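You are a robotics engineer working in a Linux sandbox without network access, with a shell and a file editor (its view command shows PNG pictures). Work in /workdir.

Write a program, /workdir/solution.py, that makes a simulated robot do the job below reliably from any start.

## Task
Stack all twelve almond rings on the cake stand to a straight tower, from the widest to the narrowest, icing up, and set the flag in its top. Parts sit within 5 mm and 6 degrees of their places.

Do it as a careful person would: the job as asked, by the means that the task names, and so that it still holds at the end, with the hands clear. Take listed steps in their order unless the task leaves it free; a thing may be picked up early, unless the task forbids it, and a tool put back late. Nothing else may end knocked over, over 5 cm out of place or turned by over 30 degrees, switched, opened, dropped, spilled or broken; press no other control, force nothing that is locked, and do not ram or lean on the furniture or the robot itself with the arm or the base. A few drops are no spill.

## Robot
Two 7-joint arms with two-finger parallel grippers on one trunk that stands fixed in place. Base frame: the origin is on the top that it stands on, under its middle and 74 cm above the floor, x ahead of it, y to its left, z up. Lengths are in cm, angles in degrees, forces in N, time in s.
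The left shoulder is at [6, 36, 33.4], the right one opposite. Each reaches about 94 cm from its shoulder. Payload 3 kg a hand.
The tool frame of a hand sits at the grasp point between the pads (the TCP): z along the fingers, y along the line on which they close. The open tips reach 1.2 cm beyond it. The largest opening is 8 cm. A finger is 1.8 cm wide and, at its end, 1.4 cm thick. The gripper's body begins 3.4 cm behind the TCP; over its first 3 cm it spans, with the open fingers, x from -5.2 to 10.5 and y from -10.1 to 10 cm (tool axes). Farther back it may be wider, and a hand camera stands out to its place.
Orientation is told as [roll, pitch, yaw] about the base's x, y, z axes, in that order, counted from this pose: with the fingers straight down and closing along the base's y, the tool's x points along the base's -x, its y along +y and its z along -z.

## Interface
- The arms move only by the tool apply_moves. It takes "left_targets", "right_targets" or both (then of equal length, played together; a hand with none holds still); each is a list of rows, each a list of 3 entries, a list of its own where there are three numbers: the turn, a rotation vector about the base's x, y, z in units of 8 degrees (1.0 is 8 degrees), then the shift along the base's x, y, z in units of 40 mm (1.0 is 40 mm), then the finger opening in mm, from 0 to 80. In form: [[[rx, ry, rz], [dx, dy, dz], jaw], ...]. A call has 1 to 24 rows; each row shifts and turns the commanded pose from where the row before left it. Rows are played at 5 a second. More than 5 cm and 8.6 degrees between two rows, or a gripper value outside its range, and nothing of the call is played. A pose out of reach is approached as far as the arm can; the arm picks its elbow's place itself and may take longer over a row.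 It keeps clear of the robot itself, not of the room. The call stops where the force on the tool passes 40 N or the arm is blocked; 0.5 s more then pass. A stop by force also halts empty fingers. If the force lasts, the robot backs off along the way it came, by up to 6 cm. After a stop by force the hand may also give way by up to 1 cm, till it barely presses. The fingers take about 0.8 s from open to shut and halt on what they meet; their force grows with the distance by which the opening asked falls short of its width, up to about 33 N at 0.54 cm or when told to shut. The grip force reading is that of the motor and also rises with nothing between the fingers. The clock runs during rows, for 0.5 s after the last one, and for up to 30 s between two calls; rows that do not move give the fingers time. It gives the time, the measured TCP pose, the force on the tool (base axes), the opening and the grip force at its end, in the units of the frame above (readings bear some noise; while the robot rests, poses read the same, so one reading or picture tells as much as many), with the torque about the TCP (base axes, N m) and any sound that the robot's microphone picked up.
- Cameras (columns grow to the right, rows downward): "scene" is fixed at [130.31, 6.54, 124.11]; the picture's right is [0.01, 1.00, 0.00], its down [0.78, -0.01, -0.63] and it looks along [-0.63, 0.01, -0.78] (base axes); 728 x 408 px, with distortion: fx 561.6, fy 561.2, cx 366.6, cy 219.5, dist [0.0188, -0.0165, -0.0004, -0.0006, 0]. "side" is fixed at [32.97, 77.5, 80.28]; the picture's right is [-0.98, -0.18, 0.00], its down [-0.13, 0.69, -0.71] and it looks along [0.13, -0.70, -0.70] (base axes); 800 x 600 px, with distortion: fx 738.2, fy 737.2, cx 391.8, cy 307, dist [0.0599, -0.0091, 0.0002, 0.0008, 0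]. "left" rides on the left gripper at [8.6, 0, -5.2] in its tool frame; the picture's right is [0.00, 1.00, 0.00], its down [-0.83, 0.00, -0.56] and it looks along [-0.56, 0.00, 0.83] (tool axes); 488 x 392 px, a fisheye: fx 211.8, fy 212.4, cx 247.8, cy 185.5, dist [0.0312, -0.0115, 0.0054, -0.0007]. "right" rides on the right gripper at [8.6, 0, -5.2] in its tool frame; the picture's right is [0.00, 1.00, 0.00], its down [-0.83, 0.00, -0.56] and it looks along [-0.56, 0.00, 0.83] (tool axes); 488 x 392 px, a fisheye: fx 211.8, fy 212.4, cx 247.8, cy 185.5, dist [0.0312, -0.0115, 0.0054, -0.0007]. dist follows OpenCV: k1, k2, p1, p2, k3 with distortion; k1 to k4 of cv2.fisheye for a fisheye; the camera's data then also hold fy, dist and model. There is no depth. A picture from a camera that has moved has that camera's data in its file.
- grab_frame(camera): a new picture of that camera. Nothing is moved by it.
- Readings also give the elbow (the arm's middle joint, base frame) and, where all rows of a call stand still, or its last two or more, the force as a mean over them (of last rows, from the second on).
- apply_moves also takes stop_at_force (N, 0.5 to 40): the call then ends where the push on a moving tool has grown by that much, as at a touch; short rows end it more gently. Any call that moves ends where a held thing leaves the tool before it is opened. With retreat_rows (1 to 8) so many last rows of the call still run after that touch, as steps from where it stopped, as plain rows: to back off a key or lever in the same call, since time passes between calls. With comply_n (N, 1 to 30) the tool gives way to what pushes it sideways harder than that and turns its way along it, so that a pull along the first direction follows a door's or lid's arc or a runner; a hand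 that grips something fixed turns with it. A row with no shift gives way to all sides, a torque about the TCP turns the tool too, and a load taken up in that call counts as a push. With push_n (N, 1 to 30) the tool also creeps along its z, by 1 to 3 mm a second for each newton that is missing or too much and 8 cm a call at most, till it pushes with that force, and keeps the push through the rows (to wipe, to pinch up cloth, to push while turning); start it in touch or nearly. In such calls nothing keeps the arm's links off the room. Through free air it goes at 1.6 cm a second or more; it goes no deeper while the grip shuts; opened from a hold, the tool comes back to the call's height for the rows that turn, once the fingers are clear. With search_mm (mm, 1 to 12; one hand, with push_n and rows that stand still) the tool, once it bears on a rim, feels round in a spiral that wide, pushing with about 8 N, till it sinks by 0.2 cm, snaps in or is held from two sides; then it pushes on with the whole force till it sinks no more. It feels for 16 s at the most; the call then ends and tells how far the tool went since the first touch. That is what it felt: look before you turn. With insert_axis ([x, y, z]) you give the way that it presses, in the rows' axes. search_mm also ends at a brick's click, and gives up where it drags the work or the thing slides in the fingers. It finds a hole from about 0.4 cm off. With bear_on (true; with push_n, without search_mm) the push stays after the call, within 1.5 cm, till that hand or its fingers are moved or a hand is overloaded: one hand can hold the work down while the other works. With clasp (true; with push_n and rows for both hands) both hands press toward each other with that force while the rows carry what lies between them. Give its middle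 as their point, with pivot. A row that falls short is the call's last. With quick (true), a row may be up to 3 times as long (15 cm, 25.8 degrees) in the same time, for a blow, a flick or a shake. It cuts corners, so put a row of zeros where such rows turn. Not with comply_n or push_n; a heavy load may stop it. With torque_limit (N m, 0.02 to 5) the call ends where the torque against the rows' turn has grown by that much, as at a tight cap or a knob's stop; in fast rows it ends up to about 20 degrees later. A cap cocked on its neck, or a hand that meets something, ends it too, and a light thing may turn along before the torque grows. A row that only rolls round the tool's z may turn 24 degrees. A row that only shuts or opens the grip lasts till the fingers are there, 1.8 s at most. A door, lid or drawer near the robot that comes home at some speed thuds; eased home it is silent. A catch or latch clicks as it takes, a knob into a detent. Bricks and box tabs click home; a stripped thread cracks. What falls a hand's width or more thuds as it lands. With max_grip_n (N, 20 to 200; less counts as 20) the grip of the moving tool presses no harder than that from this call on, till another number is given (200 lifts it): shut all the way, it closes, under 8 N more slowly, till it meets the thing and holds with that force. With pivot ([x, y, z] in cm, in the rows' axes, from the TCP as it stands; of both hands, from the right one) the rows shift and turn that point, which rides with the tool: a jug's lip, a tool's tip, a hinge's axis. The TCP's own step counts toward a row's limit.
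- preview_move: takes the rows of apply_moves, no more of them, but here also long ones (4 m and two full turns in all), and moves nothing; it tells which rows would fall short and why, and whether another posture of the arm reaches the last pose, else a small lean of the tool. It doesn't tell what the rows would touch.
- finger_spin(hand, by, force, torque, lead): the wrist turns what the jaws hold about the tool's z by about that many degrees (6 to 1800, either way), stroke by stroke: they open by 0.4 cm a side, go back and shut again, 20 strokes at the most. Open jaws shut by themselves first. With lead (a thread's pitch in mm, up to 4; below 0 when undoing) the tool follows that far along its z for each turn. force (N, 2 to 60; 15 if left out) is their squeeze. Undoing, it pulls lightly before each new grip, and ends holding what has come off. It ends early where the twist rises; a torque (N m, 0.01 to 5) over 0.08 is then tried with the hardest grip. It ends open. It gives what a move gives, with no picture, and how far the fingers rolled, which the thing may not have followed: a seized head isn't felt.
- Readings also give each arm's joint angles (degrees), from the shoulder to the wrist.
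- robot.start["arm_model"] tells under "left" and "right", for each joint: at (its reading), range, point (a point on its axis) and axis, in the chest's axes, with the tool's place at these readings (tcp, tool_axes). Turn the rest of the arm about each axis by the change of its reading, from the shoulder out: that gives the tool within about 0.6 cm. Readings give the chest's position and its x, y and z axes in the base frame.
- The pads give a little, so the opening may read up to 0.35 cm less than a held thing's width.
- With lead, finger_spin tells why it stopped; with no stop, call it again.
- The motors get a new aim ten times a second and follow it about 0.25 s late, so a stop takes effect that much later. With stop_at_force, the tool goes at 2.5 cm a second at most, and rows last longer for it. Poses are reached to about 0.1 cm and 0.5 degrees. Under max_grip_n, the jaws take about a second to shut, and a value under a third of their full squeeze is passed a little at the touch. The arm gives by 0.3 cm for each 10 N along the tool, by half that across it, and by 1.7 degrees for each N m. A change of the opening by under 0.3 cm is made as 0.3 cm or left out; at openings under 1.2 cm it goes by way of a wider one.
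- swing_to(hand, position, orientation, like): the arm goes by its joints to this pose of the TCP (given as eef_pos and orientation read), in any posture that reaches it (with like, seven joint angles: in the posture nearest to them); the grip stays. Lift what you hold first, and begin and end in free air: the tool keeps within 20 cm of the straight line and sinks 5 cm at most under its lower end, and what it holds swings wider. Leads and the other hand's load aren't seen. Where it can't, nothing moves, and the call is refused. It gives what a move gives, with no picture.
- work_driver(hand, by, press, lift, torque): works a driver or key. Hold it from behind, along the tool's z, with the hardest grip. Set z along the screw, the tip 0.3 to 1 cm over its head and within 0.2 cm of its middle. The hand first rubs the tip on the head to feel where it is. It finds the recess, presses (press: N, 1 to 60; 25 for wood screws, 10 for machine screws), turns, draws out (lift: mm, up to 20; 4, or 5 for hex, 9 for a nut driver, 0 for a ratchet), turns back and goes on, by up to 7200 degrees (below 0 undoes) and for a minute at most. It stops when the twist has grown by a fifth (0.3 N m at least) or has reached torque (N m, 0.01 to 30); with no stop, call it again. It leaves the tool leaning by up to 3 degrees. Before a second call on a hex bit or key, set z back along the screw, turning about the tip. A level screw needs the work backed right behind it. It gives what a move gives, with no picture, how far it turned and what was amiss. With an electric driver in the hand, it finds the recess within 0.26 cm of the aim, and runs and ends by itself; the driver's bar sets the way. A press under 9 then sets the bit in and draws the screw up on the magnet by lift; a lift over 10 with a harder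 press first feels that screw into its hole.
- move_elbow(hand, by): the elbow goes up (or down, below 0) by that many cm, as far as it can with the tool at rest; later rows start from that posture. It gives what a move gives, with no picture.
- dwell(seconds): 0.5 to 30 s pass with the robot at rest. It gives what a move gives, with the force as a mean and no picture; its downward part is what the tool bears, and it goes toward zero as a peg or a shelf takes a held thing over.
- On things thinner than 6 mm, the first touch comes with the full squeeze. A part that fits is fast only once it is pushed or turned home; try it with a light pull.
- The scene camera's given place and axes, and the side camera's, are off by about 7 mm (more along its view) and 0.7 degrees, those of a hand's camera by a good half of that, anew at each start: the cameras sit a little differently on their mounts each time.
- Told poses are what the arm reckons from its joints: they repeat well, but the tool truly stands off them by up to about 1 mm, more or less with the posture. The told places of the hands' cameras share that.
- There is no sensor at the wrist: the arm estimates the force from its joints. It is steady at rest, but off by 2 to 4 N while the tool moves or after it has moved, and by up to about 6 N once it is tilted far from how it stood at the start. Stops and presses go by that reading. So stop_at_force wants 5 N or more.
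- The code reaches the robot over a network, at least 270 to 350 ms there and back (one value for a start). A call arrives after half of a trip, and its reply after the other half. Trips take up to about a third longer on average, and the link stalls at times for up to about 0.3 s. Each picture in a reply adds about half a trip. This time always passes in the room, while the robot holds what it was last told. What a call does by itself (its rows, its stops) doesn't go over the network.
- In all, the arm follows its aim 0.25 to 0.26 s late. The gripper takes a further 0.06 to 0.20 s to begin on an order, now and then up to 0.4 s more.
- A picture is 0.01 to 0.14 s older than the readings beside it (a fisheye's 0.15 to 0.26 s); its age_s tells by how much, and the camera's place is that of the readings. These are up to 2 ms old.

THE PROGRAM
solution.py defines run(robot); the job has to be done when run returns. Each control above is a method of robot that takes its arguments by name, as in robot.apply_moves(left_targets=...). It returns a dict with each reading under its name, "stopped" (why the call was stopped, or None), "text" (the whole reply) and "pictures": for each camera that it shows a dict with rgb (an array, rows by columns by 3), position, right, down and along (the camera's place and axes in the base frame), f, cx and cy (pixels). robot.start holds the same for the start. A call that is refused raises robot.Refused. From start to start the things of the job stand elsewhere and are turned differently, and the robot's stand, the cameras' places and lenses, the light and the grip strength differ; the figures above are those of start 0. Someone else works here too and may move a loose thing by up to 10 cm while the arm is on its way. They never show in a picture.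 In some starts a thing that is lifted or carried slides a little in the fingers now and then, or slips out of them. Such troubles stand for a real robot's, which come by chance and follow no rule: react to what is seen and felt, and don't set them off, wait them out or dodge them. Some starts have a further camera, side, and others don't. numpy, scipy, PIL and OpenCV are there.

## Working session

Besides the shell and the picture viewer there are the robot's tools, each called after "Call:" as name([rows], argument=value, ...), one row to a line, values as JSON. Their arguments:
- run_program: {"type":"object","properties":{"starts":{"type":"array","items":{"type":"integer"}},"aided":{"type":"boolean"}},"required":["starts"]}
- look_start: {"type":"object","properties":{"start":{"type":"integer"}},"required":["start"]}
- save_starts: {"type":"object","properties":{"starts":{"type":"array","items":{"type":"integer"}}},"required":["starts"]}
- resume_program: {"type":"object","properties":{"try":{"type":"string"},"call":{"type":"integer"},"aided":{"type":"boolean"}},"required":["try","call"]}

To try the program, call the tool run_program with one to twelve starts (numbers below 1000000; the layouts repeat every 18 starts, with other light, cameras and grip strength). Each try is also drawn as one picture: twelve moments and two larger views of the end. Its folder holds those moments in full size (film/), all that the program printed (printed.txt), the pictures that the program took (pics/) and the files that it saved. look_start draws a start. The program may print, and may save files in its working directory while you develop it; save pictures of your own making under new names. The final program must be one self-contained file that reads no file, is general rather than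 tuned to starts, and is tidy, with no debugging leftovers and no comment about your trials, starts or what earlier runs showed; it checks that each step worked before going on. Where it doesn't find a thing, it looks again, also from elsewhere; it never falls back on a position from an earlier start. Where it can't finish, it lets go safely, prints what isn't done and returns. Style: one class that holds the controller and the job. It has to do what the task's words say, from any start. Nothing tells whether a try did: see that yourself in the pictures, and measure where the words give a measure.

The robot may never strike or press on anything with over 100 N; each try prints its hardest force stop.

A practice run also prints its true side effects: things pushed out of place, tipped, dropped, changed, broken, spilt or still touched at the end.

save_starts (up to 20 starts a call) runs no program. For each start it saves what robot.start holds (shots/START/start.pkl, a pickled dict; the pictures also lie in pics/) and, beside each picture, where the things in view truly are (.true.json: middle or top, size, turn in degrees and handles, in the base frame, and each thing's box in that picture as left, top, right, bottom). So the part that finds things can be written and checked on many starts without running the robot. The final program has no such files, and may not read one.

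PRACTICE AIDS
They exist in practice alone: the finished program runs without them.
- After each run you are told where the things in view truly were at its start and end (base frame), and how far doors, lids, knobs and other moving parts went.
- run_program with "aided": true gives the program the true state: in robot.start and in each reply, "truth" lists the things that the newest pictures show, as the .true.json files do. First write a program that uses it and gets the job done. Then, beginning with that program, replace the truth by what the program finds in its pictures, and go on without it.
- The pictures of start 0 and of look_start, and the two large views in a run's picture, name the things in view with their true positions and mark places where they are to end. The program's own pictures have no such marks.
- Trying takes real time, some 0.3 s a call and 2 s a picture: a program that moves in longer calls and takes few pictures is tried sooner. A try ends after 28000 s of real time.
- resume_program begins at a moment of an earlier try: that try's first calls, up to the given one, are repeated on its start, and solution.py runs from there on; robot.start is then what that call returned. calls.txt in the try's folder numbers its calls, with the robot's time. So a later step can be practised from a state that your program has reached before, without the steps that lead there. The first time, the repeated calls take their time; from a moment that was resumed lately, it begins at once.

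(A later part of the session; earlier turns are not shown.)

```bash
cd /workdir/dev; sed -n 1,470p p2_job.py
```

```text
# ---------------------------------------------------------------- the hand and the room it needs

def opposite(side):
    return SIDES[1 - SIDES.index(side)]


def hand_rotation(yaw, lean=0.0, roll=0.0):
    """Fingers down at this yaw; a lean above nil lifts the camera's side, a roll tips the hand sideways."""
    return turn(UP * yaw) @ turn((roll, lean, 0.0)) @ TOOL_DOWN


def hand_angles(rotation):
    """The yaw, lean and roll of a hand's rotation."""
    upright = levelled(frame(rotation=rotation @ TOOL_DOWN))[:3, :3]
    roll, lean, _ = turn_between(np.eye(3), upright.T @ rotation @ TOOL_DOWN)
    return np.array([bearing(upright[:, 0]), lean, roll])


def finger_points(opening):
    faces = opening / 2 + np.array([0.0, FINGER_THICKNESS])
    tips = grid((-FINGER_HALF_WIDTH, 0, FINGER_HALF_WIDTH), np.r_[faces, -faces], [FINGER_TIP])
    return np.vstack([tips, grid((-1.2, 1.2), (-opening / 2 - 2.9, opening / 2 + 2.9), [-0.6])])


@lru_cache(None)
def body_points():
    """Points on the underside of the palm, the camera and the wrist."""
    palm = grid(np.arange(-4.5, 3.1, 1.5), np.linspace(-10, 10, 14), [PALM])
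    camera = grid(np.arange(4.5, 10.6, 1.5), (-1.5, 0, 1.5), [PALM])
    return np.vstack([palm, camera, 8 * heading(np.arange(0.0, 360, 15)) - 13 * UP])


def ring_points(diameter):
    return diameter / 2 * heading(np.arange(0.0, 360, 15)) - RING_HEIGHT / 2 * UP


def flag_points():
    foot = MARZIPAN_RADIUS * heading(np.arange(0.0, 360, 45)) - MARZIPAN_HALF_HEIGHT * UP
    cloth = grid(np.linspace(0, CLOTH_X[1], 7), [0], CLOTH_Z)
    return np.vstack([foot, cloth, np.linspace(-PEG_TIP, STICK_TOP, 9)[:, None] * UP])


def ring_obstacle(diameter, pose):
    """An obstacle is an upright tube: x, y, the radius and half the thickness of its wall, and its top."""
    top = pose[2, 3] + RING_HEIGHT / 2 + diameter / 2 * np.sin(np.radians(max(0, tilt_of(pose) - 3)))
    return pose[0, 3], pose[1, 3], (diameter - WALL) / 2, WALL / 2, top


def gaps(poses, points, obstacles):
    """How far each point of a body lies beside each obstacle and above it, in each of the body's poses."""
    world = np.einsum("nij,pj->npi", poses[:, :3, :3], points) + poses[:, None, :3, 3]
    radius = np.hypot(world[..., :1] - obstacles[:, 0], world[..., 1:2] - obstacles[:, 1])
    return abs(radius - obstacles[:, 2]) - obstacles[:, 3], world[..., 2:] - obstacles[:, 4]


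def clearance(poses, points, obstacles):
    return np.maximum(*gaps(poses, points, obstacles)).min((1, 2))


def lift_needed(poses, points, side_room, obstacles):
    """By how much each pose has to rise for a body to pass above the obstacles that are near it."""
    beside, above = gaps(poses, points, obstacles)
    return np.where(beside < side_room, HEAD_ROOM - above, 0).max((1, 2)).clip(0)


def tightness(room, least, ample):
    """A cost that is nil for ample room and grows to 1 at the least room; less is ruled out."""
    return np.where(room < least, np.inf, np.clip((ample - room) / (ample - least), 0, 1) ** 2)


def held_width(diameter):
    """The opening at which the pads touch a ring: round its outside if it is small, else across its wall."""
    return diameter - 0.04 if diameter <= WIDEST_HELD_OUTSIDE else WALL + 0.02


def ring_grips(diameter):
    """Ways to take a ring, as tool poses in its frame."""
    poses = []
    radii = [0] if diameter <= WIDEST_HELD_OUTSIDE else np.array([-1, 1]) * (diameter - WALL - 0.08) / 2
    for yaw, lean in product(np.arange(0.0, 360, 10), (-14, -7, 0, 14, 28, 42)):
        rotation = hand_rotation(yaw, lean)
        height = TIP_ROOM - RING_HEIGHT / 2 - (finger_points(0)[:12] @ rotation[2]).min()
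        poses += [frame(heading(yaw + 90) * radius + UP * height, rotation) for radius in radii]
    return np.array(poses)


def ring_openings(diameter):
    """Choices of (opening, least room beside the fingers, cost) for going down on a ring."""
    width = held_width(diameter)
    if diameter <= WIDEST_HELD_OUTSIDE:
        return [(min(8.0, width + 1.3), 0.1, 0.0), (min(8.0, width + 0.45), 0.0, 1.5)]
    return [(width + 0.8, 0.1, 0.0), (width + 0.17, -0.2, 3.0)]


def flag_grips():
    """Ways to take the flag, as (tool pose in its frame, width): by its stick or, lying flat, by its marzipan."""
    leans = [(180, lean) for lean in range(0, 71, 14)] + [(0, lean) for lean in range(-56, 15, 14)]
    grips = [(frame(UP * 4.2, hand_rotation(yaw, lean)), STICK_WIDTH) for yaw, lean in leans]
    return grips + [(backed(frame(UP * 0.7, hand_rotation(yaw, 76)), 0.4), 2 * MARZIPAN_RADIUS)
                    for yaw in range(60, 301, 10)]


def rim_risk(view, poses, opening, diameter, ring):
    """From 0 to 1, how likely the fingers outside a ring are to land on the dark rim of its tray."""
    faces = opening / 2 + np.arange(0.3, 2.2, 0.3)
    points = np.einsum("nij,pj->npi", poses[:, :3, :3], grid((-1.2, 0, 1.2), np.r_[faces, -faces], [0.9]))
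    points += poses[:, None, :3, 3]
    outside = np.linalg.norm(points[..., :2] - ring[:2, 3], axis=-1) > diameter / 2 + 0.6
    seen = in_sight(view, points.reshape(-1, 3), [(diameter, ring)]).reshape(outside.shape) & outside
    if not seen.any():
        return np.zeros(len(poses))
    brightness = lookup(view.red, project(view, points))
    darkest = np.where(seen, brightness / np.percentile(brightness[seen], 75), 1).min(1)
    unseen = 1 - seen.sum(1) / np.maximum(outside.sum(1), 1)
    return np.maximum(np.clip((0.65 - darkest) / 0.25, 0, 1), 0.4 * unseen)


# ---------------------------------------------------------------- the job

def label(name):
    return f"{name} cm ring" if name in DIAMETERS else name


def sits_right(name, pose, place):
    error = pose[:3, 3] - place
    print(f"The {label(name)} is {np.linalg.norm(error):.2f} cm and {tilt_of(pose):.1f} degrees off its place.")
    tolerances = FLAG_TOLERANCES if name == FLAG else RING_TOLERANCES
    return np.less([np.hypot(*error[:2]), abs(error[2]), tilt_of(pose)], tolerances).all()


class Setback(Exception):
    """A step didn't work; the job goes on from what is seen next."""


class CakeBuilder:
    """Controls the arm that works, keeps track of where the things are, and does the job."""

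    def __init__(self, robot):
        self.robot = robot
        self.reading = robot.start
        self.side = self.main_side = None
        self.aim = None
        self.opening = None
        self.openings = dict.fromkeys(SIDES, 2.4)
        self.mounts = {}
        self.view = None
        self.stand = None
        self.tower = []
        self.loose = {}
        self.last_seen = {}
        self.homes = {}
        self.flag = None
        self.flag_is_set = False
        self.snags = []
        self.unreached = []
        self.load = None
        self.tries = 0

    # ------------------------------------------------------------ arm

    def use(self, side):
        """Makes this the arm that moves and readings refer to; the other one keeps its pose and its grip."""
        if self.side:
            self.openings[self.side] = self.opening
        self.side = side
        self.aim, self.opening = self.tool(), self.openings[side]

    def read(self, name):
        return self.reading[f"{self.side}_{name}"]

    def tool(self):
        rotation = Rotation.from_euler("xyz", self.read("orientation"), degrees=True)
        return frame(self.read("eef_pos"), rotation.as_matrix() @ TOOL_DOWN)

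    def shoulder(self, side=None):
        return np.array(self.robot.start["arm_model"][side or self.side]["point"][0]) * (1, 1, 0)

    def easy_yaw(self, position):
        """The yaw at which the wrist is amid its range, with the hand at this position."""
        arm = self.robot.start["arm_model"][self.side]
        return bearing(position - self.shoulder()) + np.sign(arm["axis"][6][2]) * np.mean(arm["range"][6])

    def twist(self, pose):
        return wrapped(hand_angles(pose[:3, :3])[0] - self.easy_yaw(pose[:3, 3]))

    def crowding(self, poses):
        """By how much the wrist and the palm are too near the feet of the arms and of the trunk."""
        feet = np.array([(*self.shoulder()[:2], 0, 14, 99), (*self.shoulder(opposite(self.side))[:2], 0, 0, 99),
                         (0, 0, 0, -6, 99)])
        wrist = gaps(poses, np.array([-25 * UP]), feet)[0].min((1, 2))
        palm = gaps(poses, body_points()[:-24], feet)[0].min((1, 2))
        return np.maximum(0, 23 - wrist) + 3 * np.maximum(0, 12.5 - palm)

    def strain(self, poses):
        """A cost for tool poses that twist the wrist far, lean the hand, weren't reached before or crowd the robot."""
        costs = [(self.twist(pose) / 100) ** 4 + (180 - tilt_of(pose)) / 7
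                 + 5 * sum(alike(pose, other, 10, 15) for other in self.unreached) for pose in poses]
        return costs + self.crowding(poses)

    def effort(self, poses):
        """The strain of tool poses, with a cost for the turn that leads there."""
        turning = np.array([abs(self.twist(pose) - self.twist(self.tool())) for pose in poses]) / 90
        return self.strain(poses) + turning

    def rows(self, poses, pace=np.inf, turn_pace=np.inf):
        rows, last = [], self.aim
        for pose in poses:
            shift, rotation = pose[:3, 3] - last[:3, 3], turn_between(last[:3, :3], pose[:3, :3])
            count = int(max(np.linalg.norm(shift) / pace, np.linalg.norm(rotation) / turn_pace)) + 1
            rows += count * [[list(rotation / count / 8), list(shift / count / 4), 10 * self.opening]]
            last = pose
        return rows

    def still(self, count):
        return count * [[[0, 0, 0], [0, 0, 0], 10 * self.opening]]

    def play(self, rows, **options):
        """Plays rows and checks that the tool followed. The aim is kept within the arm's own play of the tool."""
        position, rotation = self.aim[:3, 3], self.aim[:3, :3]
        for row in rows:
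            position, rotation = position + 4 * np.array(row[1]), turn(8 * np.array(row[0])) @ rotation
        self.reading = self.robot.apply_moves(**{f"{self.side}_targets": rows}, **options)
        tool = self.tool()
        lag, turn_lag = position - tool[:3, 3], turn_between(tool[:3, :3], rotation)
        self.aim = frame(tool[:3, 3] + lag.clip(-0.06, 0.06), turn(turn_lag.clip(-0.3, 0.3)) @ tool[:3, :3])
        if self.reading["stopped"]:
            raise Setback(f"the move was cut short ({self.reading['stopped']})")
        if np.linalg.norm(lag) > 0.7:
            self.unreached.append(frame(position, rotation))
            raise Setback("the arm didn't reach its aim")

    def move(self, *poses, pace=3.5, **options):
        """Moves the tool through the poses in straight lines."""
        rows = self.rows(poses, pace, 8.0) + self.still(1)
        for first in range(0, len(rows), 24):
            self.play(rows[first:first + 24], **options)

    def rise(self, height, pace=3.5):
        self.move(shifted(self.aim, UP * height), pace=pace)

    def set_fingers(self, opening, wait=3):
        self.opening = float(np.clip(opening, 0, 8))
        self.play(self.still(wait), max_grip_n=20)
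        return self.read("width"), self.read("finger_force")

    def obstacles(self, without=None):
        rings = self.tower + [(diameter, pose) for diameter, (_, pose) in self.loose.items()]
        tubes = [(0, 0, 0, 1000, 0), *self.snags, *(ring_obstacle(*ring) for ring in rings if ring[0] != without)]
        if self.stand is not None:
            tubes.append((*self.stand[:2, 3], 0, STAND_RADIUS, STAND_TOP))
        if self.flag is not None and without != FLAG:
            tubes += [(x, y, 0, 0.5, z + 0.2) for x, y, z in placed(self.flag.pose, flag_points())]
            tubes.append((*self.flag.pose[:2, 3], 0, MARZIPAN_RADIUS, self.flag.pose[2, 3] + MARZIPAN_HALF_HEIGHT))
            if self.flag.cloth_score < CLOTH_SEEN:
                tubes.append((*self.flag.pose[:2, 3], 0, CLOTH_X[1], self.flag.pose[2, 3] + STICK_TOP))
        return np.array(tubes, float)

    def route(self, goal, detour=0.0):
        """Poses that lead to the goal on an arc round the shoulder, with the hand and its load above all things."""
        def polar(pose):
            out = pose[:3, 3] - self.shoulder()
            return np.r_[np.hypot(*out[:2]), bearing(out), out[2], self.twist(pose), hand_angles(pose[:3, :3])[1:]]

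        start = self.aim
        first, last = polar(start), polar(goal)
        count = int(max((level_distance(start, goal) + abs(detour)) / 2.6, np.linalg.norm((last - first)[3:]) / 6)) + 2
        aside = detour * unit(np.cross(UP, goal[:3, 3] - start[:3, 3]))
        poses = []
        for share in np.linspace(0, 1, count):
            radius, angle, height, twist, lean, roll = first + share * (last - first)
            position = self.shoulder() + radius * heading(angle) + height * UP + aside * np.sin(np.pi * share)
            poses.append(frame(position, hand_rotation(twist + self.easy_yaw(position), lean, roll)))
        poses = np.array(poses)
        parts = [(body_points(), SIDE_ROOM), (finger_points(self.opening), SIDE_ROOM)]
        if self.load:
            parts.append((placed(self.load.pose, self.load.points), LOAD_ROOM))
            poses[:, 2, 3] = min(start[2, 3], goal[2, 3])
        heights = poses[:, 2, 3] + np.max([lift_needed(poses, *part, self.obstacles()) for part in parts], axis=0)
        heights = np.r_[start[2, 3], maximum_filter1d(heights, 3), goal[2, 3]]
        heights = np.minimum(np.maximum.accumulate(heights[1:-1]), np.maximum.accumulate(heights[-2:0:-1])[::-1])
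        poses[:, 2, 3] = heights
        if start[2, 3] > heights[0]:
            poses[0] = start
        return [*poses, goal]

    def in_reach(self, goal, *beyond, detour=0.0):
        route = self.route(goal, detour)
        rows = self.rows([*route[:-1:len(route) // 16 + 1], goal, *beyond])
        return "every row is in reach" in self.robot.preview_move(**{f"{self.side}_targets": rows})["text"]

    def cheapest(self, costs, reachable):
        """The index of the cheapest choice that is reachable(index); setbacks shuffle the costs."""
        costs = costs + 0.7 * self.tries * np.random.default_rng(self.tries).random(len(costs))
        for index in np.argsort(costs)[:120]:
            if np.isfinite(costs[index]) and reachable(index):
                return index
        raise Setback("no clear pose is in reach")

    def travel(self, goal):
        self.move(*self.route(goal))

    def carry_low(self, goal):
        """Travels with a load on the route that keeps it lowest, and over what is known to be table."""
        known = [*self.last_seen.values(), *(self.shoulder(side) for side in SIDES)]
        edges = ConvexHull(np.array(known)[:, :2], qhull_options="QJ").equations
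        routes, costs = [np.array(self.route(goal, detour)) for detour in DETOURS], []
        for poses in routes:
            x, y, z = (poses @ self.load.pose)[:, :3, 3].T
            overhang = np.maximum(edges @ [x, y, np.ones_like(x)], 0).max()
            costs.append(np.hypot(np.diff(x), np.diff(y)) @ z[1:] ** 2 / 50 + 10 * overhang + self.crowding(poses).sum())
        self.move(*routes[self.cheapest(np.array(costs), lambda index: self.in_reach(goal, detour=DETOURS[index]))])

    def take_arm(self, side):
        """Parks the other arm out of the way on its own side, with its elbow up."""
        self.use(opposite(side))
        outward = 15 * np.sign(self.shoulder()[1])
        self.travel(frame(self.shoulder() + 65 * heading(outward) + 35 * UP, hand_rotation(outward)))
        self.reading = self.robot.move_elbow(hand=self.side, by=15)
        self.use(side)

    def unwind(self):
        """Swings the arm back into its first posture if its shoulder has wound round so far that it lacks reach."""
        usual = self.robot.start[f"{self.side}_joint angles"]
        if abs(self.read("joint angles")[0] - usual[0]) > 90:
            self.rise(MEETING_POINT[2] - self.aim[2, 3])
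            self.reading = self.robot.swing_to(hand=self.side, position=list(MEETING_POINT), like=list(usual),
                                               orientation=[0.0, 0.0, float(self.easy_yaw(MEETING_POINT))])
            self.aim = self.tool()

    # ------------------------------------------------------------ looking

    def look(self):
        picture = self.robot.grab_frame(camera=self.side)["pictures"][self.side]
        mount = self.mounts.get(self.side, np.zeros(6))
        self.view = mounted(make_view(picture, self.tool(), self.read("width")), mount)
        return self.view

    def look_down_at(self, point, height, twists=(0, -50, 50, -100, 100)):
        """Takes a picture from above a point, or from as near to there as the arm gets."""
        inward = unit((self.shoulder() + (30, 0, 0) - point) * (1, 1, 0))
        poses = []
        for offset, twist in product((0, 7, 14), twists):
            camera = np.r_[point[:2], height] + offset * inward
            rotation = hand_rotation(self.easy_yaw(camera) + twist, 20)
            poses.append(frame(camera - rotation @ CAMERA, rotation))
        poses = np.array(poses)
        costs = np.arange(len(poses)) + 2 * self.crowding(poses) + tightness(self.hand_room(poses), 1.5, 2)
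        self.travel(poses[self.cheapest(costs, lambda index: self.in_reach(poses[index]))])
        return self.look()

    def hand_room(self, poses):
        return clearance(poses, np.vstack([body_points(), finger_points(self.opening)]), self.obstacles())

    def note_rings(self, view, span):
        """Updates the loose rings from a picture. Those too far off to tell their height count as lying on a tray."""
        plane = frame((*view.tool[:2, 3], TRAY_FLOOR + RING_HEIGHT))
        icing_map, steps = plane_map(view, view.icing, plane, span)
        sightings = []
        for diameter in DIAMETERS[len(self.tower):]:
            guesses = ring_guesses(icing_map, steps, plane, diameter, 3)
            if diameter == self.due() and diameter in self.last_seen:
                fallen = shifted(plane, -UP * RING_HEIGHT / 2) @ FLIP
                guesses += circle_guesses(view, plain_pattern(diameter), fallen, span, 3)
            guesses = [pose for _, pose in guesses]
            if diameter in self.loose:
                pose = self.loose[diameter][1]
                near = np.linalg.norm(pose[:3, 3] - view.centre) < 28
                if near and in_sight(view, placed(pose, ring_points(diameter) + UP), self.tower).all():
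                    del self.loose[diameter]
                    guesses.append(pose)
            for guess in guesses:
                score, pose = fit_ring(view, diameter, guess, self.tower, least_shown=0.75)
                if np.linalg.norm(pose[:3, 3] - view.centre) > 24:
                    pose = guess
                elif score > 0.5:
                    score, pose = refit_ring(view, diameter, pose, self.tower, least_shown=0.75)
                sightings.append((score, pose, diameter))
        for sighting in sorted(sightings, key=lambda sighting: -sighting[0]):
            self.note_ring(*sighting)

    def note_ring(self, score, pose, diameter):
        """Records a sighting unless a better one stands for that ring, or for one of a like size at that spot."""
        rivals = [other for other, (_, place) in self.loose.items()
                  if other == diameter or (abs(other - diameter) < 2 and level_distance(pose, place) < 2.5)]
        if score > max([RING_SEEN] + [self.loose[other][0] for other in rivals]):
            self.loose = {other: ring for other, ring in self.loose.items() if other not in rivals}
            self.loose[diameter] = score, pose
            self.last_seen[diameter] = pose[:3, 3]

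    def note_fallen_ring(self, view, diameter, near):
        """Looks near a point for a ring that leans on other things or lies on them, with either side up."""
        for floor, flip in product((TRAY_FLOOR, TRAY_FLOOR + RING_HEIGHT, STAND_TOP), (np.eye(4), FLIP)):
            if diameter not in self.loose:
                score, pose = find_ring(view, diameter, resting_poses(diameter, near, floor) @ flip, 4.5, self.tower, 0.5)
                if not self.tower or level_distance(pose, self.stand) > 2.5:
                    self.note_ring(score, pose, diameter)

    def note_flag(self, view):
        """Updates the flag from a picture that shows its marzipan over the stand or at the height of the trays."""
        for middle, outline in pink_blobs(view):
            distance = np.linalg.norm(middle - view.centre)
            if abs(middle[2] - FLAG_HEIGHT) < 0.15 * distance < 7:
                middle[2] = FLAG_HEIGHT
            elif self.stand is None or level_distance(frame(middle), self.stand) > STAND_RADIUS:
                continue
            pose, error = fit_marzipan([(view, outline)], frame(middle), (9, 9, 0.01))
            pose, score = fit_cloth([view], pose[:3, 3], UPRIGHT)
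            moved = self.flag is None or level_distance(pose, self.flag.pose) > 1.5
            if error < 2.5 and (moved or score > min(self.flag.cloth_score, 2 * CLOTH_SEEN)):
                self.record_flag(pose, score)

    def record_flag(self, pose, cloth_score):
        self.flag, self.last_seen[FLAG] = SimpleNamespace(pose=pose, cloth_score=cloth_score), pose[:3, 3]

    def note_all(self, view, span=34):
        self.note_rings(view, span)
        self.note_flag(view)
        if self.stand is None:
            score, pose = find_stand(view, view.tool[:3, 3], span)
            if score > STAND_SEEN:
                self.stand = frame((*pose[:2, 3], STAND_TOP))
                self.last_seen[STAND] = pose[:3, 3]

    def knows(self, name):
        return {STAND: self.stand is not None, FLAG: self.flag is not None}.get(name, name in self.loose)

    def search(self, name):
        """Looks over the table for a thing, spot by spot outward from where it was last seen."""
        near = self.last_seen.get(name, self.last_seen.get(STAND, np.array([40.0, 0, 0])))
        spots = np.vstack([np.zeros((1, 3)), 22 * heading(np.arange(45.0, 360, 90)),
                           26 * heading(np.arange(0.0, 360, 90)), 44 * heading(np.arange(0.0, 360, 30))]) + near
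        if name in self.last_seen:
            spots = np.insert(spots, 1, near + 9 * heading(np.arange(0.0, 360, 120)), axis=0)
        for spot in spots:
            if self.knows(name):
                return
            if spot[0] < 4 or min(np.linalg.norm((spot - self.shoulder(side))[:2]) for side in SIDES) < 10:
                continue
            with suppress(Setback):
                view = self.look_down_at(spot, 30 + RING_HEIGHT * max(0, len(self.tower) - 8))
                self.note_all(view)
                if name in DIAMETERS and name in self.last_seen and np.linalg.norm(spot - near) < 30:
                    self.note_fallen_ring(view, name, spot)
        if not self.knows(name):
            self.tries += MOST_TRIES // 2
            raise Setback(f"the search for the {label(name)} found nothing")

    def nearer_arm(self):
        """The arm from which the farthest of the things seen so far is nearest."""
        places = self.last_seen.values()
        return min(SIDES, key=lambda side: max((np.linalg.norm(place - self.shoulder(side)) for place in places), default=0))

    def survey(self):
        """Finds the stand, the rings and the flag, and takes the arm that reaches them best."""
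        for side in SIDES:
            self.use(side)
            self.note_all(self.look())
        self.take_arm(self.nearer_arm())
        for name in (STAND, DIAMETERS[0], FLAG):
            self.search(name)
        self.main_side = self.nearer_arm()

    def calibrate(self):
        """Finds how the camera sits on its mount, from looks at the stand out of several directions."""
        sightings = []
        for twist, lean, roll, aside in ((80, 0, 0, 0), (45, 34, 0, 5), (20, 15, 20, -5),
                                         (-20, 15, -20, 5), (-60, 34, 0, -5), (-100, 5, 0, 0)):
            rotation = hand_rotation(self.easy_yaw(self.tower_top()) + twist, lean, roll)
```

```bash
cd /workdir/dev; sed -n 470,1000p p2_job.py
```

```text
            rotation = hand_rotation(self.easy_yaw(self.tower_top()) + twist, lean, roll)
            pose = frame(self.tower_top() + rotation @ (-19 * CAMERA_AXIS - CAMERA + (0, aside, 0)), rotation)
            if self.hand_room(pose[None])[0] > 2 and self.in_reach(pose):
                self.travel(pose)
                score, seen = find_stand(self.look(), self.stand[:3, 3], 3, self.tower)
                if score > STAND_SEEN:
                    sightings.append((self.view, trace(self.view, stand_pattern(), seen, 2, self.tower)))
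        mount, stand, error = fit_mount(self.stand, sightings) if len(sightings) >= 4 else (None, None, np.inf)
        if error > 0.6:
            self.stand = self.stand if self.tower else None
            raise Setback("too few looks at the stand agree to check the camera")
        self.mounts[self.side] = mount
        if not self.tower:
            self.stand = frame((*stand[:2, 3], STAND_TOP))

    def follow_stand(self, view):
        """Checks the stand's place in a picture that can show it, and takes the tower along if it has been moved."""
        screens = self.tower + self.load_screens()
        if len(facing(view, stand_pattern(), self.stand, screens)) < len(stand_pattern().points) / 4:
            return
        score, pose = fit_stand(view, self.stand, screens)
        if score < STAND_FOLLOWED:
            score, pose = find_stand(view, self.stand[:3, 3], 12)
        if score < STAND_FOLLOWED:
            raise Setback("the stand isn't to be seen")
        shift = (pose[:3, 3] - self.stand[:3, 3]) * (1, 1, 0)
        if np.linalg.norm(shift) > 0.2:
            self.stand = shifted(self.stand, shift)
            self.tower = [(diameter, shifted(pose, shift)) for diameter, pose in self.tower]

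    def follow_top_ring(self, view):
        """Checks in a picture that can show it that the tower's top ring hasn't been brushed out of place."""
        for diameter, pose in self.tower[-1:]:
            pattern, screens = icing_pattern(diameter), self.load_screens()
            if len(facing(view, pattern, pose, screens)) < len(pattern.points) / 4:
                return
            pushes = np.arange(-1.2, 1.3, 0.4)
            others = [pose @ frame((x, y, 0), turn(UP * yaw)) for x, y, yaw in grid(pushes, pushes, (-6, 0, 6))]
            score, pose = follow_ring(view, diameter, pose, others, screens)
            if score < RING_FOLLOWED or not self.note_top_ring(len(self.tower) - 1, pose):
                raise Setback(f"the {label(diameter)} is no longer in its place")

    def load_screens(self):
        """The load as something that hides other things; the marzipan counts as a ring without a hole."""
        if self.load is None:
            return []
        return [(2 * MARZIPAN_RADIUS if self.load.name == FLAG else self.load.name, self.tool() @ self.load.pose)]

    # ------------------------------------------------------------ rings

    def plan_grip(self, diameter, ring):
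        """The tool pose and the opening with which a ring is best taken where it lies."""
        ring = ring @ FLIP if upside_down(ring) else ring
        poses, choices = (levelled(ring) if tilt_of(ring) < 3 else ring) @ ring_grips(diameter), ring_openings(diameter)
        obstacles = self.obstacles(without=diameter)
        common = self.effort(poses) + 8 * tightness(clearance(poses, body_points(), obstacles), 0.5, 3)
        costs = np.array([common + cost + 3 * tightness(clearance(poses, finger_points(opening), obstacles), least, 0.5)
                          + 8 * rim_risk(self.view, poses, opening, diameter, ring) for opening, least, cost in choices])
        index = self.cheapest(costs.min(0), lambda index: self.in_reach(backed(poses[index], OVERLOOK), poses[index]))
        return poses[index], choices[costs[:, index].argmin()][0]

    def approach_ring(self, diameter):
        """Brings the open fingers to just above a ring, looking on the way; gives its pose and the grip's."""
        overlooked = None
        for _ in range(8):
            self.search(diameter)
            ring = self.loose[diameter][1]
            grip, self.opening = self.plan_grip(diameter, ring)
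            if overlooked is None or level_distance(ring, overlooked) > 3:
                self.travel(backed(grip, OVERLOOK))
                self.note_all(self.look(), 22)
                overlooked = ring
                continue
            self.travel(shifted(grip, UP * HOVER))
            score, seen = refit_ring(self.look(), diameter, ring)
            if score > RING_FOLLOWED and np.linalg.norm(seen[:3, 3] - ring[:3, 3]) < 0.6:
                return seen, shifted(grip, seen[:3, 3] - ring[:3, 3])
            overlooked = None
        raise Setback(f"the {label(diameter)} couldn't be made out")

    def grip_ring(self, diameter):
        """Shuts the fingers on a ring with a light force, and checks that it is between them."""
        opening = held_width(diameter) - GRIP_FORCE / PAD_STIFFNESS
        for _ in range(4):
            width, force = self.set_fingers(opening, 4)
            if width < held_width(diameter) - 0.45:
                break
            if GRIP_RANGE[0] < force < GRIP_RANGE[1]:
                return
            self.set_fingers(opening + 0.35, 2)
            opening += (force - GRIP_FORCE) / PAD_STIFFNESS * 0.7
        raise Setback(f"the fingers didn't get a light hold of the {label(diameter)}")

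    def see_held_ring(self):
        """Measures how the ring lies in the fingers, where it may have slid, drooped or swivelled between the pads."""
        view, diameter = self.look(), self.load.name
        slides = grid((-0.5, 0, 0.5), (0, 0.4, 0.8), (-7, 0, 7), range(-32, 33, 8))
        others = [view.tool @ frame((x, 0, z), turn((droop, swivel, 0))) @ self.load.pose
                  for x, z, droop, swivel in slides]
        score, pose = follow_ring(view, diameter, view.tool @ self.load.pose, others)
        if score < RING_FOLLOWED or self.read("finger_force") < 2:
            raise Setback(f"the {label(diameter)} isn't in the fingers")
        self.load.pose = np.linalg.inv(view.tool) @ pose

    def pick_ring(self, diameter):
        """Takes a ring up. One that lay on the tower may have hidden a pushed ring, and isn't to be put back there."""
        if self.flag and self.flag.cloth_score < CLOTH_SEEN:
            with suppress(Setback):
                self.measure_flag()
        self.search(diameter)
        if upside_down(self.loose[diameter][1]) and opposite(self.side) not in self.mounts:
            self.take_arm(opposite(self.side))
            self.calibrate()
            self.take_arm(self.main_side)
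        ring, grip = self.approach_ring(diameter)
        try:
            if self.opening < held_width(diameter) + 0.4:
                self.move(shifted(grip, UP * 0.85), pace=0.3, stop_at_force=8)
                self.set_fingers(held_width(diameter) + 1.2)
                self.set_fingers(held_width(diameter) + 0.6, 2)
            self.move(grip, pace=0.4, stop_at_force=8)
        except Setback:
            if self.reading["stopped"]:
                tips = placed(self.tool(), finger_points(self.opening)[:12])
                self.snags += [(x, y, 0, 0.1, z + 0.3) for x, y, z in tips]
            raise
        self.grip_ring(diameter)
        del self.loose[diameter]
        self.take_up(diameter, ring_points(diameter), ring, held_width(diameter) + 0.8)
        home = self.homes.setdefault(diameter, (ring[:3, 3], hand_angles(grip[:3, :3])[0]))
        self.rise(3.0, pace=1.5)
        if level_distance(ring, self.stand) < STAND_RADIUS and not upside_down(ring):
            self.load.taken_at = self.tool_for(*home)
            self.check_tower()

    def take_up(self, name, points, pose, freed_at):
        """Notes a load: its outer points, its pose in the hand, and the opening that sets it free."""
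        self.load = SimpleNamespace(name=name, points=points, pose=np.linalg.inv(self.tool()) @ pose,
                                    freed_at=freed_at, taken_at=self.tool())

    def turn_over(self):
        """Passes a ring that is held upside down to the other hand, which takes it from the side of its icing."""
        self.see_held_ring()
        giver, load = self.side, self.load
        on_edge = frame(MEETING_POINT, turn((90 * np.sign(self.shoulder()[1]), 0, 0)))
        poses = on_edge @ [frame(rotation=turn(UP * yaw)) for yaw in range(0, 360, 15)] @ np.linalg.inv(load.pose)
        self.carry_low(frame(MEETING_POINT, hand_rotation(self.easy_yaw(MEETING_POINT))))
        self.travel(poses[self.cheapest(self.effort(poses), lambda index: self.in_reach(poses[index]))])
        ring, fingers = self.tool() @ load.pose, placed(self.tool(), finger_points(self.opening))
        self.use(opposite(giver))
        self.load = None
        try:
            ring = self.take_held_ring(load.name, ring, fingers)
        except (Setback, self.robot.Refused):
            self.back_off(load.freed_at)
            self.take_arm(giver)
            self.load = load
            raise
        self.use(giver)
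        self.back_off(load.freed_at)
        self.take_arm(opposite(giver))
        self.take_up(load.name, load.points, ring, load.freed_at)
        self.load.taken_at = self.tool_for(*self.homes[load.name])

    def take_held_ring(self, diameter, ring, fingers):
        """Grips a ring that the other hand holds out, clear of the fingers at these points; gives the ring's pose."""
        self.opening = min(8.0, held_width(diameter) + 1.5)
        grips = ring @ [grip for grip in ring_grips(diameter) if tilt_of(grip) > 179]
        room = np.array([cdist(placed(grip, finger_points(self.opening)), fingers).min() for grip in grips])
        costs = self.effort(grips) + 8 * tightness(room, 1.0, 3.0)
        grip = grips[self.cheapest(costs, lambda index: self.in_reach(backed(grips[index], 12), grips[index]))]
        self.travel(backed(grip, 12))
        self.move(backed(grip, 5))
        score, seen = find_ring(self.look(), diameter, tipped(ring, (0, 10)), 2)
        if score < RING_FOLLOWED:
            raise Setback(f"the {label(diameter)} isn't to be seen in the other hand")
        grip = shifted(grip, seen[:3, 3] - ring[:3, 3])
        self.move(backed(grip, 2), grip, pace=0.4, stop_at_force=8)
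        self.grip_ring(diameter)
        return seen

    def back_off(self, opening):
        """Opens the fingers and draws them back; the hand that holds on is not to be kept waiting by a setback."""
        with suppress(Setback):
            self.set_fingers(max(opening, self.opening), 4)
        with suppress(Setback):
            self.move(backed(self.aim, 12), pace=1.5)

    def tool_for(self, place, yaw):
        """The tool pose near this yaw at which the load stands upright at a position."""
        upright = levelled(frame(rotation=hand_rotation(yaw, *hand_angles(self.tool()[:3, :3])[1:]) @ self.load.pose[:3, :3]))
        return shifted(upright, place) @ np.linalg.inv(self.load.pose)

    def carry_to(self, place, height, see_load):
        """Carries the load to a height above the position that place() gives, and lines it up by sight."""
        see_load()
        yaws = np.arange(0.0, 360, 15)
        poses = np.array([self.tool_for(place(), yaw) for yaw in yaws])
        costs = self.effort(poses) + 8 * tightness(clearance(poses, body_points(), self.obstacles()), 0.5, 3)
        yaw = yaws[self.cheapest(costs, lambda index: self.in_reach(shifted(poses[index], UP * height), poses[index]))]
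        self.carry_low(self.tool_for(place() + UP * height, yaw))
        for _ in range(5):
            see_load()
            self.follow_stand(self.view)
            self.follow_top_ring(self.view)
            goal = self.tool_for(place() + UP * height, yaw)
            if alike(goal, self.tool(), 0.4, 3):
                return shifted(goal, -UP * height)
            self.travel(goal)
        raise Setback("the load doesn't line up with its place")

    def tower_top(self):
        return self.stand[:3, 3] + UP * RING_HEIGHT * len(self.tower)

    def place_ring(self):
        if upside_down(self.tool() @ self.load.pose):
            self.turn_over()
        diameter = self.load.name
        goal = self.carry_to(lambda: self.tower_top() + UP * RING_HEIGHT / 2, HEAD_ROOM + 0.2, self.see_held_ring)
        self.move(shifted(goal, UP * 0.6), pace=0.6)
        with suppress(Setback):
            self.move(shifted(goal, UP * 0.04), pace=0.3, stop_at_force=8)
        ring = self.release()
        self.rise(4.0, pace=2)
        score, ring = refit_ring(self.look(), diameter, ring)
        self.follow_stand(self.view)
        if score < RING_FOLLOWED or not self.note_top_ring(len(self.tower), ring):
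            raise Setback(f"the {label(diameter)} doesn't sit right")

    def note_top_ring(self, level, ring):
        """Records a ring that is seen at this level as the tower's top if it sits right, else as loose."""
        diameter = DIAMETERS[level]
        del self.tower[level:]
        self.loose.pop(diameter, None)
        if sits_right(diameter, ring, self.tower_top() + UP * RING_HEIGHT / 2):
            self.tower.append((diameter, ring))
        else:
            self.loose[diameter] = RING_CLEAR, ring
        return len(self.tower) > level

    def check_tower(self):
        """Looks whether a ring has come to lie on the tower, or its top ring has been pushed out of place."""
        view = self.look_down_at(self.stand[:3, 3], self.tower_top()[2] + 17)
        self.follow_stand(view)
        fits = []
        for level in range(max(len(self.tower) - 2, 0), min(len(self.tower) + 1, len(DIAMETERS))):
            seat = shifted(self.stand, UP * RING_HEIGHT * (level + 0.5))
            fits.append((*find_ring(view, DIAMETERS[level], tipped(seat, (0, 10, 20)), 5, least_shown=0.6), level))
        score, ring, level = max(fits, key=lambda fit: fit[0])
        if score > RING_CLEAR:
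            self.note_top_ring(level, ring)

    # ------------------------------------------------------------ flag

    def look_at(self, point, yaws, distance=20):
        """Takes a slanting picture of a point, at the first of these yaws that is clear and in reach."""
        rotations = [hand_rotation(yaw, lean) for lean in (0, 15) for yaw in yaws]
        poses = np.array([frame(point - rotation @ (distance * CAMERA_AXIS + CAMERA), rotation) for rotation in rotations])
        costs = 0.2 * np.arange(len(poses)) + self.strain(poses) + 5 * tightness(self.hand_room(poses), 1.5, 3)
        self.travel(poses[self.cheapest(costs, lambda index: self.in_reach(poses[index]))])
        return self.look()

    def measure_flag(self):
        """Measures the flag's pose from looks out of two directions."""
        near, outlines = self.flag.pose, []
        for angle in bearing(near[:3, 0]) + np.array([50, 130]):
            view = self.look_at(near[:3, 3] + 2 * UP, angle + np.array([0, 180, 20, 200, -20, 160]))
            blobs = [blob for blob in pink_blobs(view) if np.linalg.norm(blob[0] - near[:3, 3]) < 13]
            outlines += [(view, outline) for _, outline in blobs[:1]]
        if len(outlines) < 2:
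            self.flag = None
            raise Setback("the flag isn't to be seen")
        pose, score, error = fit_flag(outlines, blobs[0][0])
        self.record_flag(pose, score)
        if error > 2 or score < CLOTH_SEEN:
            raise Setback("the flag couldn't be made out")
        return pose

    def see_marzipan(self, expected):
        """The flag's pose near an expected one, from a new picture; None where it isn't there."""
        for middle, outline in pink_blobs(self.look()):
            if np.linalg.norm(middle - expected[:3, 3]) < 3:
                return fit_marzipan([(self.view, outline)], expected, (0.3, 0.3, 0.3))[0]
        return None

    def see_held_flag(self):
        """Measures how the flag hangs in the fingers; where they hide its marzipan, their force has to tell."""
        expected = self.tool() @ self.load.pose
        pose = self.see_marzipan(expected)
        if in_sight(self.view, placed(expected, marzipan_surface())).mean() < 0.95:
            pose = expected if self.holds() else None
        if pose is None or np.linalg.norm(pose[:3, 3] - expected[:3, 3]) > 1.8:
            raise Setback("the flag isn't in the fingers")
        self.load.pose = np.linalg.inv(self.tool()) @ pose

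    def pinch(self, width):
        """Shuts the fingers on a part of the flag by a hair, since a firm pinch squashes the marzipan.

        The fingers don't always stop so finely, so they try anew, from different openings, till the hold lasts.
        """
        strokes = cycle((PINCH_STROKE, 0.35, PINCH_STROKE, 0.65))
        for share, stroke in zip(np.linspace(1, 0.5, 60).clip(min=0.92), strokes):
            with suppress(Setback):
                if all(self.set_fingers(width * share, 4)[1] > PINCH_FORCE for _ in range(2)):
                    return
            self.set_fingers(width + stroke, 2)
        raise Setback("the fingers didn't get hold of the flag")

    def flag_seat(self):
        return self.tower_top() + UP * (PEG_TIP - PEG_SINKS)

    def check_flag(self):
        """Measures the flag and notes whether it sits right in the tower's top."""
        flag = self.measure_flag()
        self.flag_is_set = sits_right(FLAG, flag, self.flag_seat())
        return levelled(flag) if tilt_of(flag) < 2.5 else flag

    def pick_flag(self, flag):
        grips, widths = zip(*flag_grips())
        poses, obstacles = flag @ np.array(grips), self.obstacles(without=FLAG)
        costs = self.strain(poses) + 8 * tightness(clearance(poses, body_points(), obstacles), 0.5, 3)
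        for index, (grip, width) in enumerate(zip(grips, widths)):
            fingers = clearance(poses[[index]], finger_points(width + PINCH_STROKE), obstacles)[0]
            costs[index] += (180 - tilt_of(grip)) / 10 + 3 * tightness(fingers, 0.1, 0.6)
        index = self.cheapest(costs, lambda index: self.in_reach(backed(poses[index], 5), poses[index]))
        self.opening = widths[index] + PINCH_STROKE
        self.travel(backed(poses[index], 5))
        seen = self.see_marzipan(flag)
        if seen is None or level_distance(seen, flag) > 0.6:
            raise Setback("the flag isn't where it was")
        grip = shifted(poses[index], seen[:3, 3] - flag[:3, 3])
        with suppress(Setback):
            self.move(backed(grip, 4), grip, pace=0.5, stop_at_force=6)
        if np.linalg.norm(self.tool()[:3, 3] - grip[:3, 3]) > 0.7:
            raise Setback("the fingers met something on their way to the flag")
        self.pinch(widths[index])
        self.flag = None
        self.take_up(FLAG, flag_points(), seen, widths[index] + PINCH_STROKE)
        self.rise(3.0, pace=1.0)
        self.see_held_flag()

    def place_flag(self):
        height = PEG_SINKS + HEAD_ROOM + 0.2
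        self.rise(max(0, self.flag_seat()[2] + height - (self.tool() @ self.load.pose)[2, 3]))
        goal = self.carry_to(self.flag_seat, height, self.see_held_flag)
        self.move(shifted(goal, UP * (PEG_SINKS + 0.4)), pace=0.6)
        with suppress(Setback):
            self.move(shifted(goal, UP * 0.04), pace=0.3, stop_at_force=6)
        self.record_flag(self.release(), 1.0)
        self.move(backed(self.aim, 5), pace=1.5)
        self.check_flag()
        if not self.flag_is_set:
            raise Setback("the flag doesn't sit right")

    # ------------------------------------------------------------ the whole job

    def holds(self):
        """Whether the fingers still press on their load."""
        return self.read("finger_force") > PINCH_FORCE / 3 and self.read("width") > STICK_WIDTH / 2

    def release(self):
        """Opens the fingers, and gives the pose in which the load was left."""
        load, pose = self.load, self.tool() @ self.load.pose
        self.load, self.last_seen[load.name] = None, pose[:3, 3]
        self.set_fingers(load.freed_at, 4)
        return pose

    def set_down(self):
        """Lowers the load to the height that it was taken from, or till it touches something, and lets go."""
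        with suppress(Setback):
            self.move(shifted(self.aim, UP * (self.load.taken_at[2, 3] - self.aim[2, 3])), pace=0.4, stop_at_force=8)
        self.release()
        self.rise(6.0)

    def put_back(self):
        self.travel(shifted(self.load.taken_at, UP * 3))
        self.set_down()

    def recover(self, last):
        """Gets clear after a setback. A load that is still held gets a second try before it is put back."""
        if self.load and not self.holds():
            self.release()
        if self.load is None:
            self.set_fingers(max(self.opening, self.read("width") + 0.5))
        with suppress(Setback):
            self.rise(2.0 if self.load else 6.0, pace=2)
        if self.load and (last or self.tries % 2 == 0):
            self.put_back()
        if self.load is None and self.stand is not None and not last:
            self.loose.pop(self.due(), None)
            if self.tries > 1:
                self.unwind()
            self.check_tower()

    def due(self):
        """The part that goes on the tower next."""
        return [*DIAMETERS, FLAG][len(self.tower)]

    def next_step(self):
        if self.stand is None:
            self.survey()
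        elif self.load is None and self.side != self.main_side:
            self.take_arm(self.main_side)
        elif self.side not in self.mounts and self.load is None:
            self.calibrate()
        elif self.load and self.load.name != self.due():
            self.put_back()
        elif self.due() != FLAG:
            if self.load is None:
                self.pick_ring(self.due())
            if self.load.name == self.due():
                self.place_ring()
        elif self.load is None:
            self.search(FLAG)
            flag = self.check_flag()
            if not self.flag_is_set:
                self.pick_flag(flag)
                self.place_flag()
        else:
            self.place_flag()

    def build(self):
        setbacks = 0
        while not self.flag_is_set and self.tries < MOST_TRIES and setbacks < 4 * MOST_TRIES:
            try:
                self.next_step()
                self.tries = 0
            except (Setback, self.robot.Refused) as setback:
                print(f"Setback: {setback}.")
                self.tries, setbacks = self.tries + 1, setbacks + 1
                with suppress(Setback, self.robot.Refused):
                    self.recover(last=self.tries >= MOST_TRIES or setbacks == 4 * MOST_TRIES)
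        if self.load:
            with suppress(Setback, self.robot.Refused):
                self.set_down()
        if self.flag_is_set:
            print("The tower stands and the flag is set.")
        else:
            print(f"Not done: {len(DIAMETERS) - len(self.tower)} rings aren't stacked, and the flag isn't set.")


def run(robot):
    CakeBuilder(robot).build()
```

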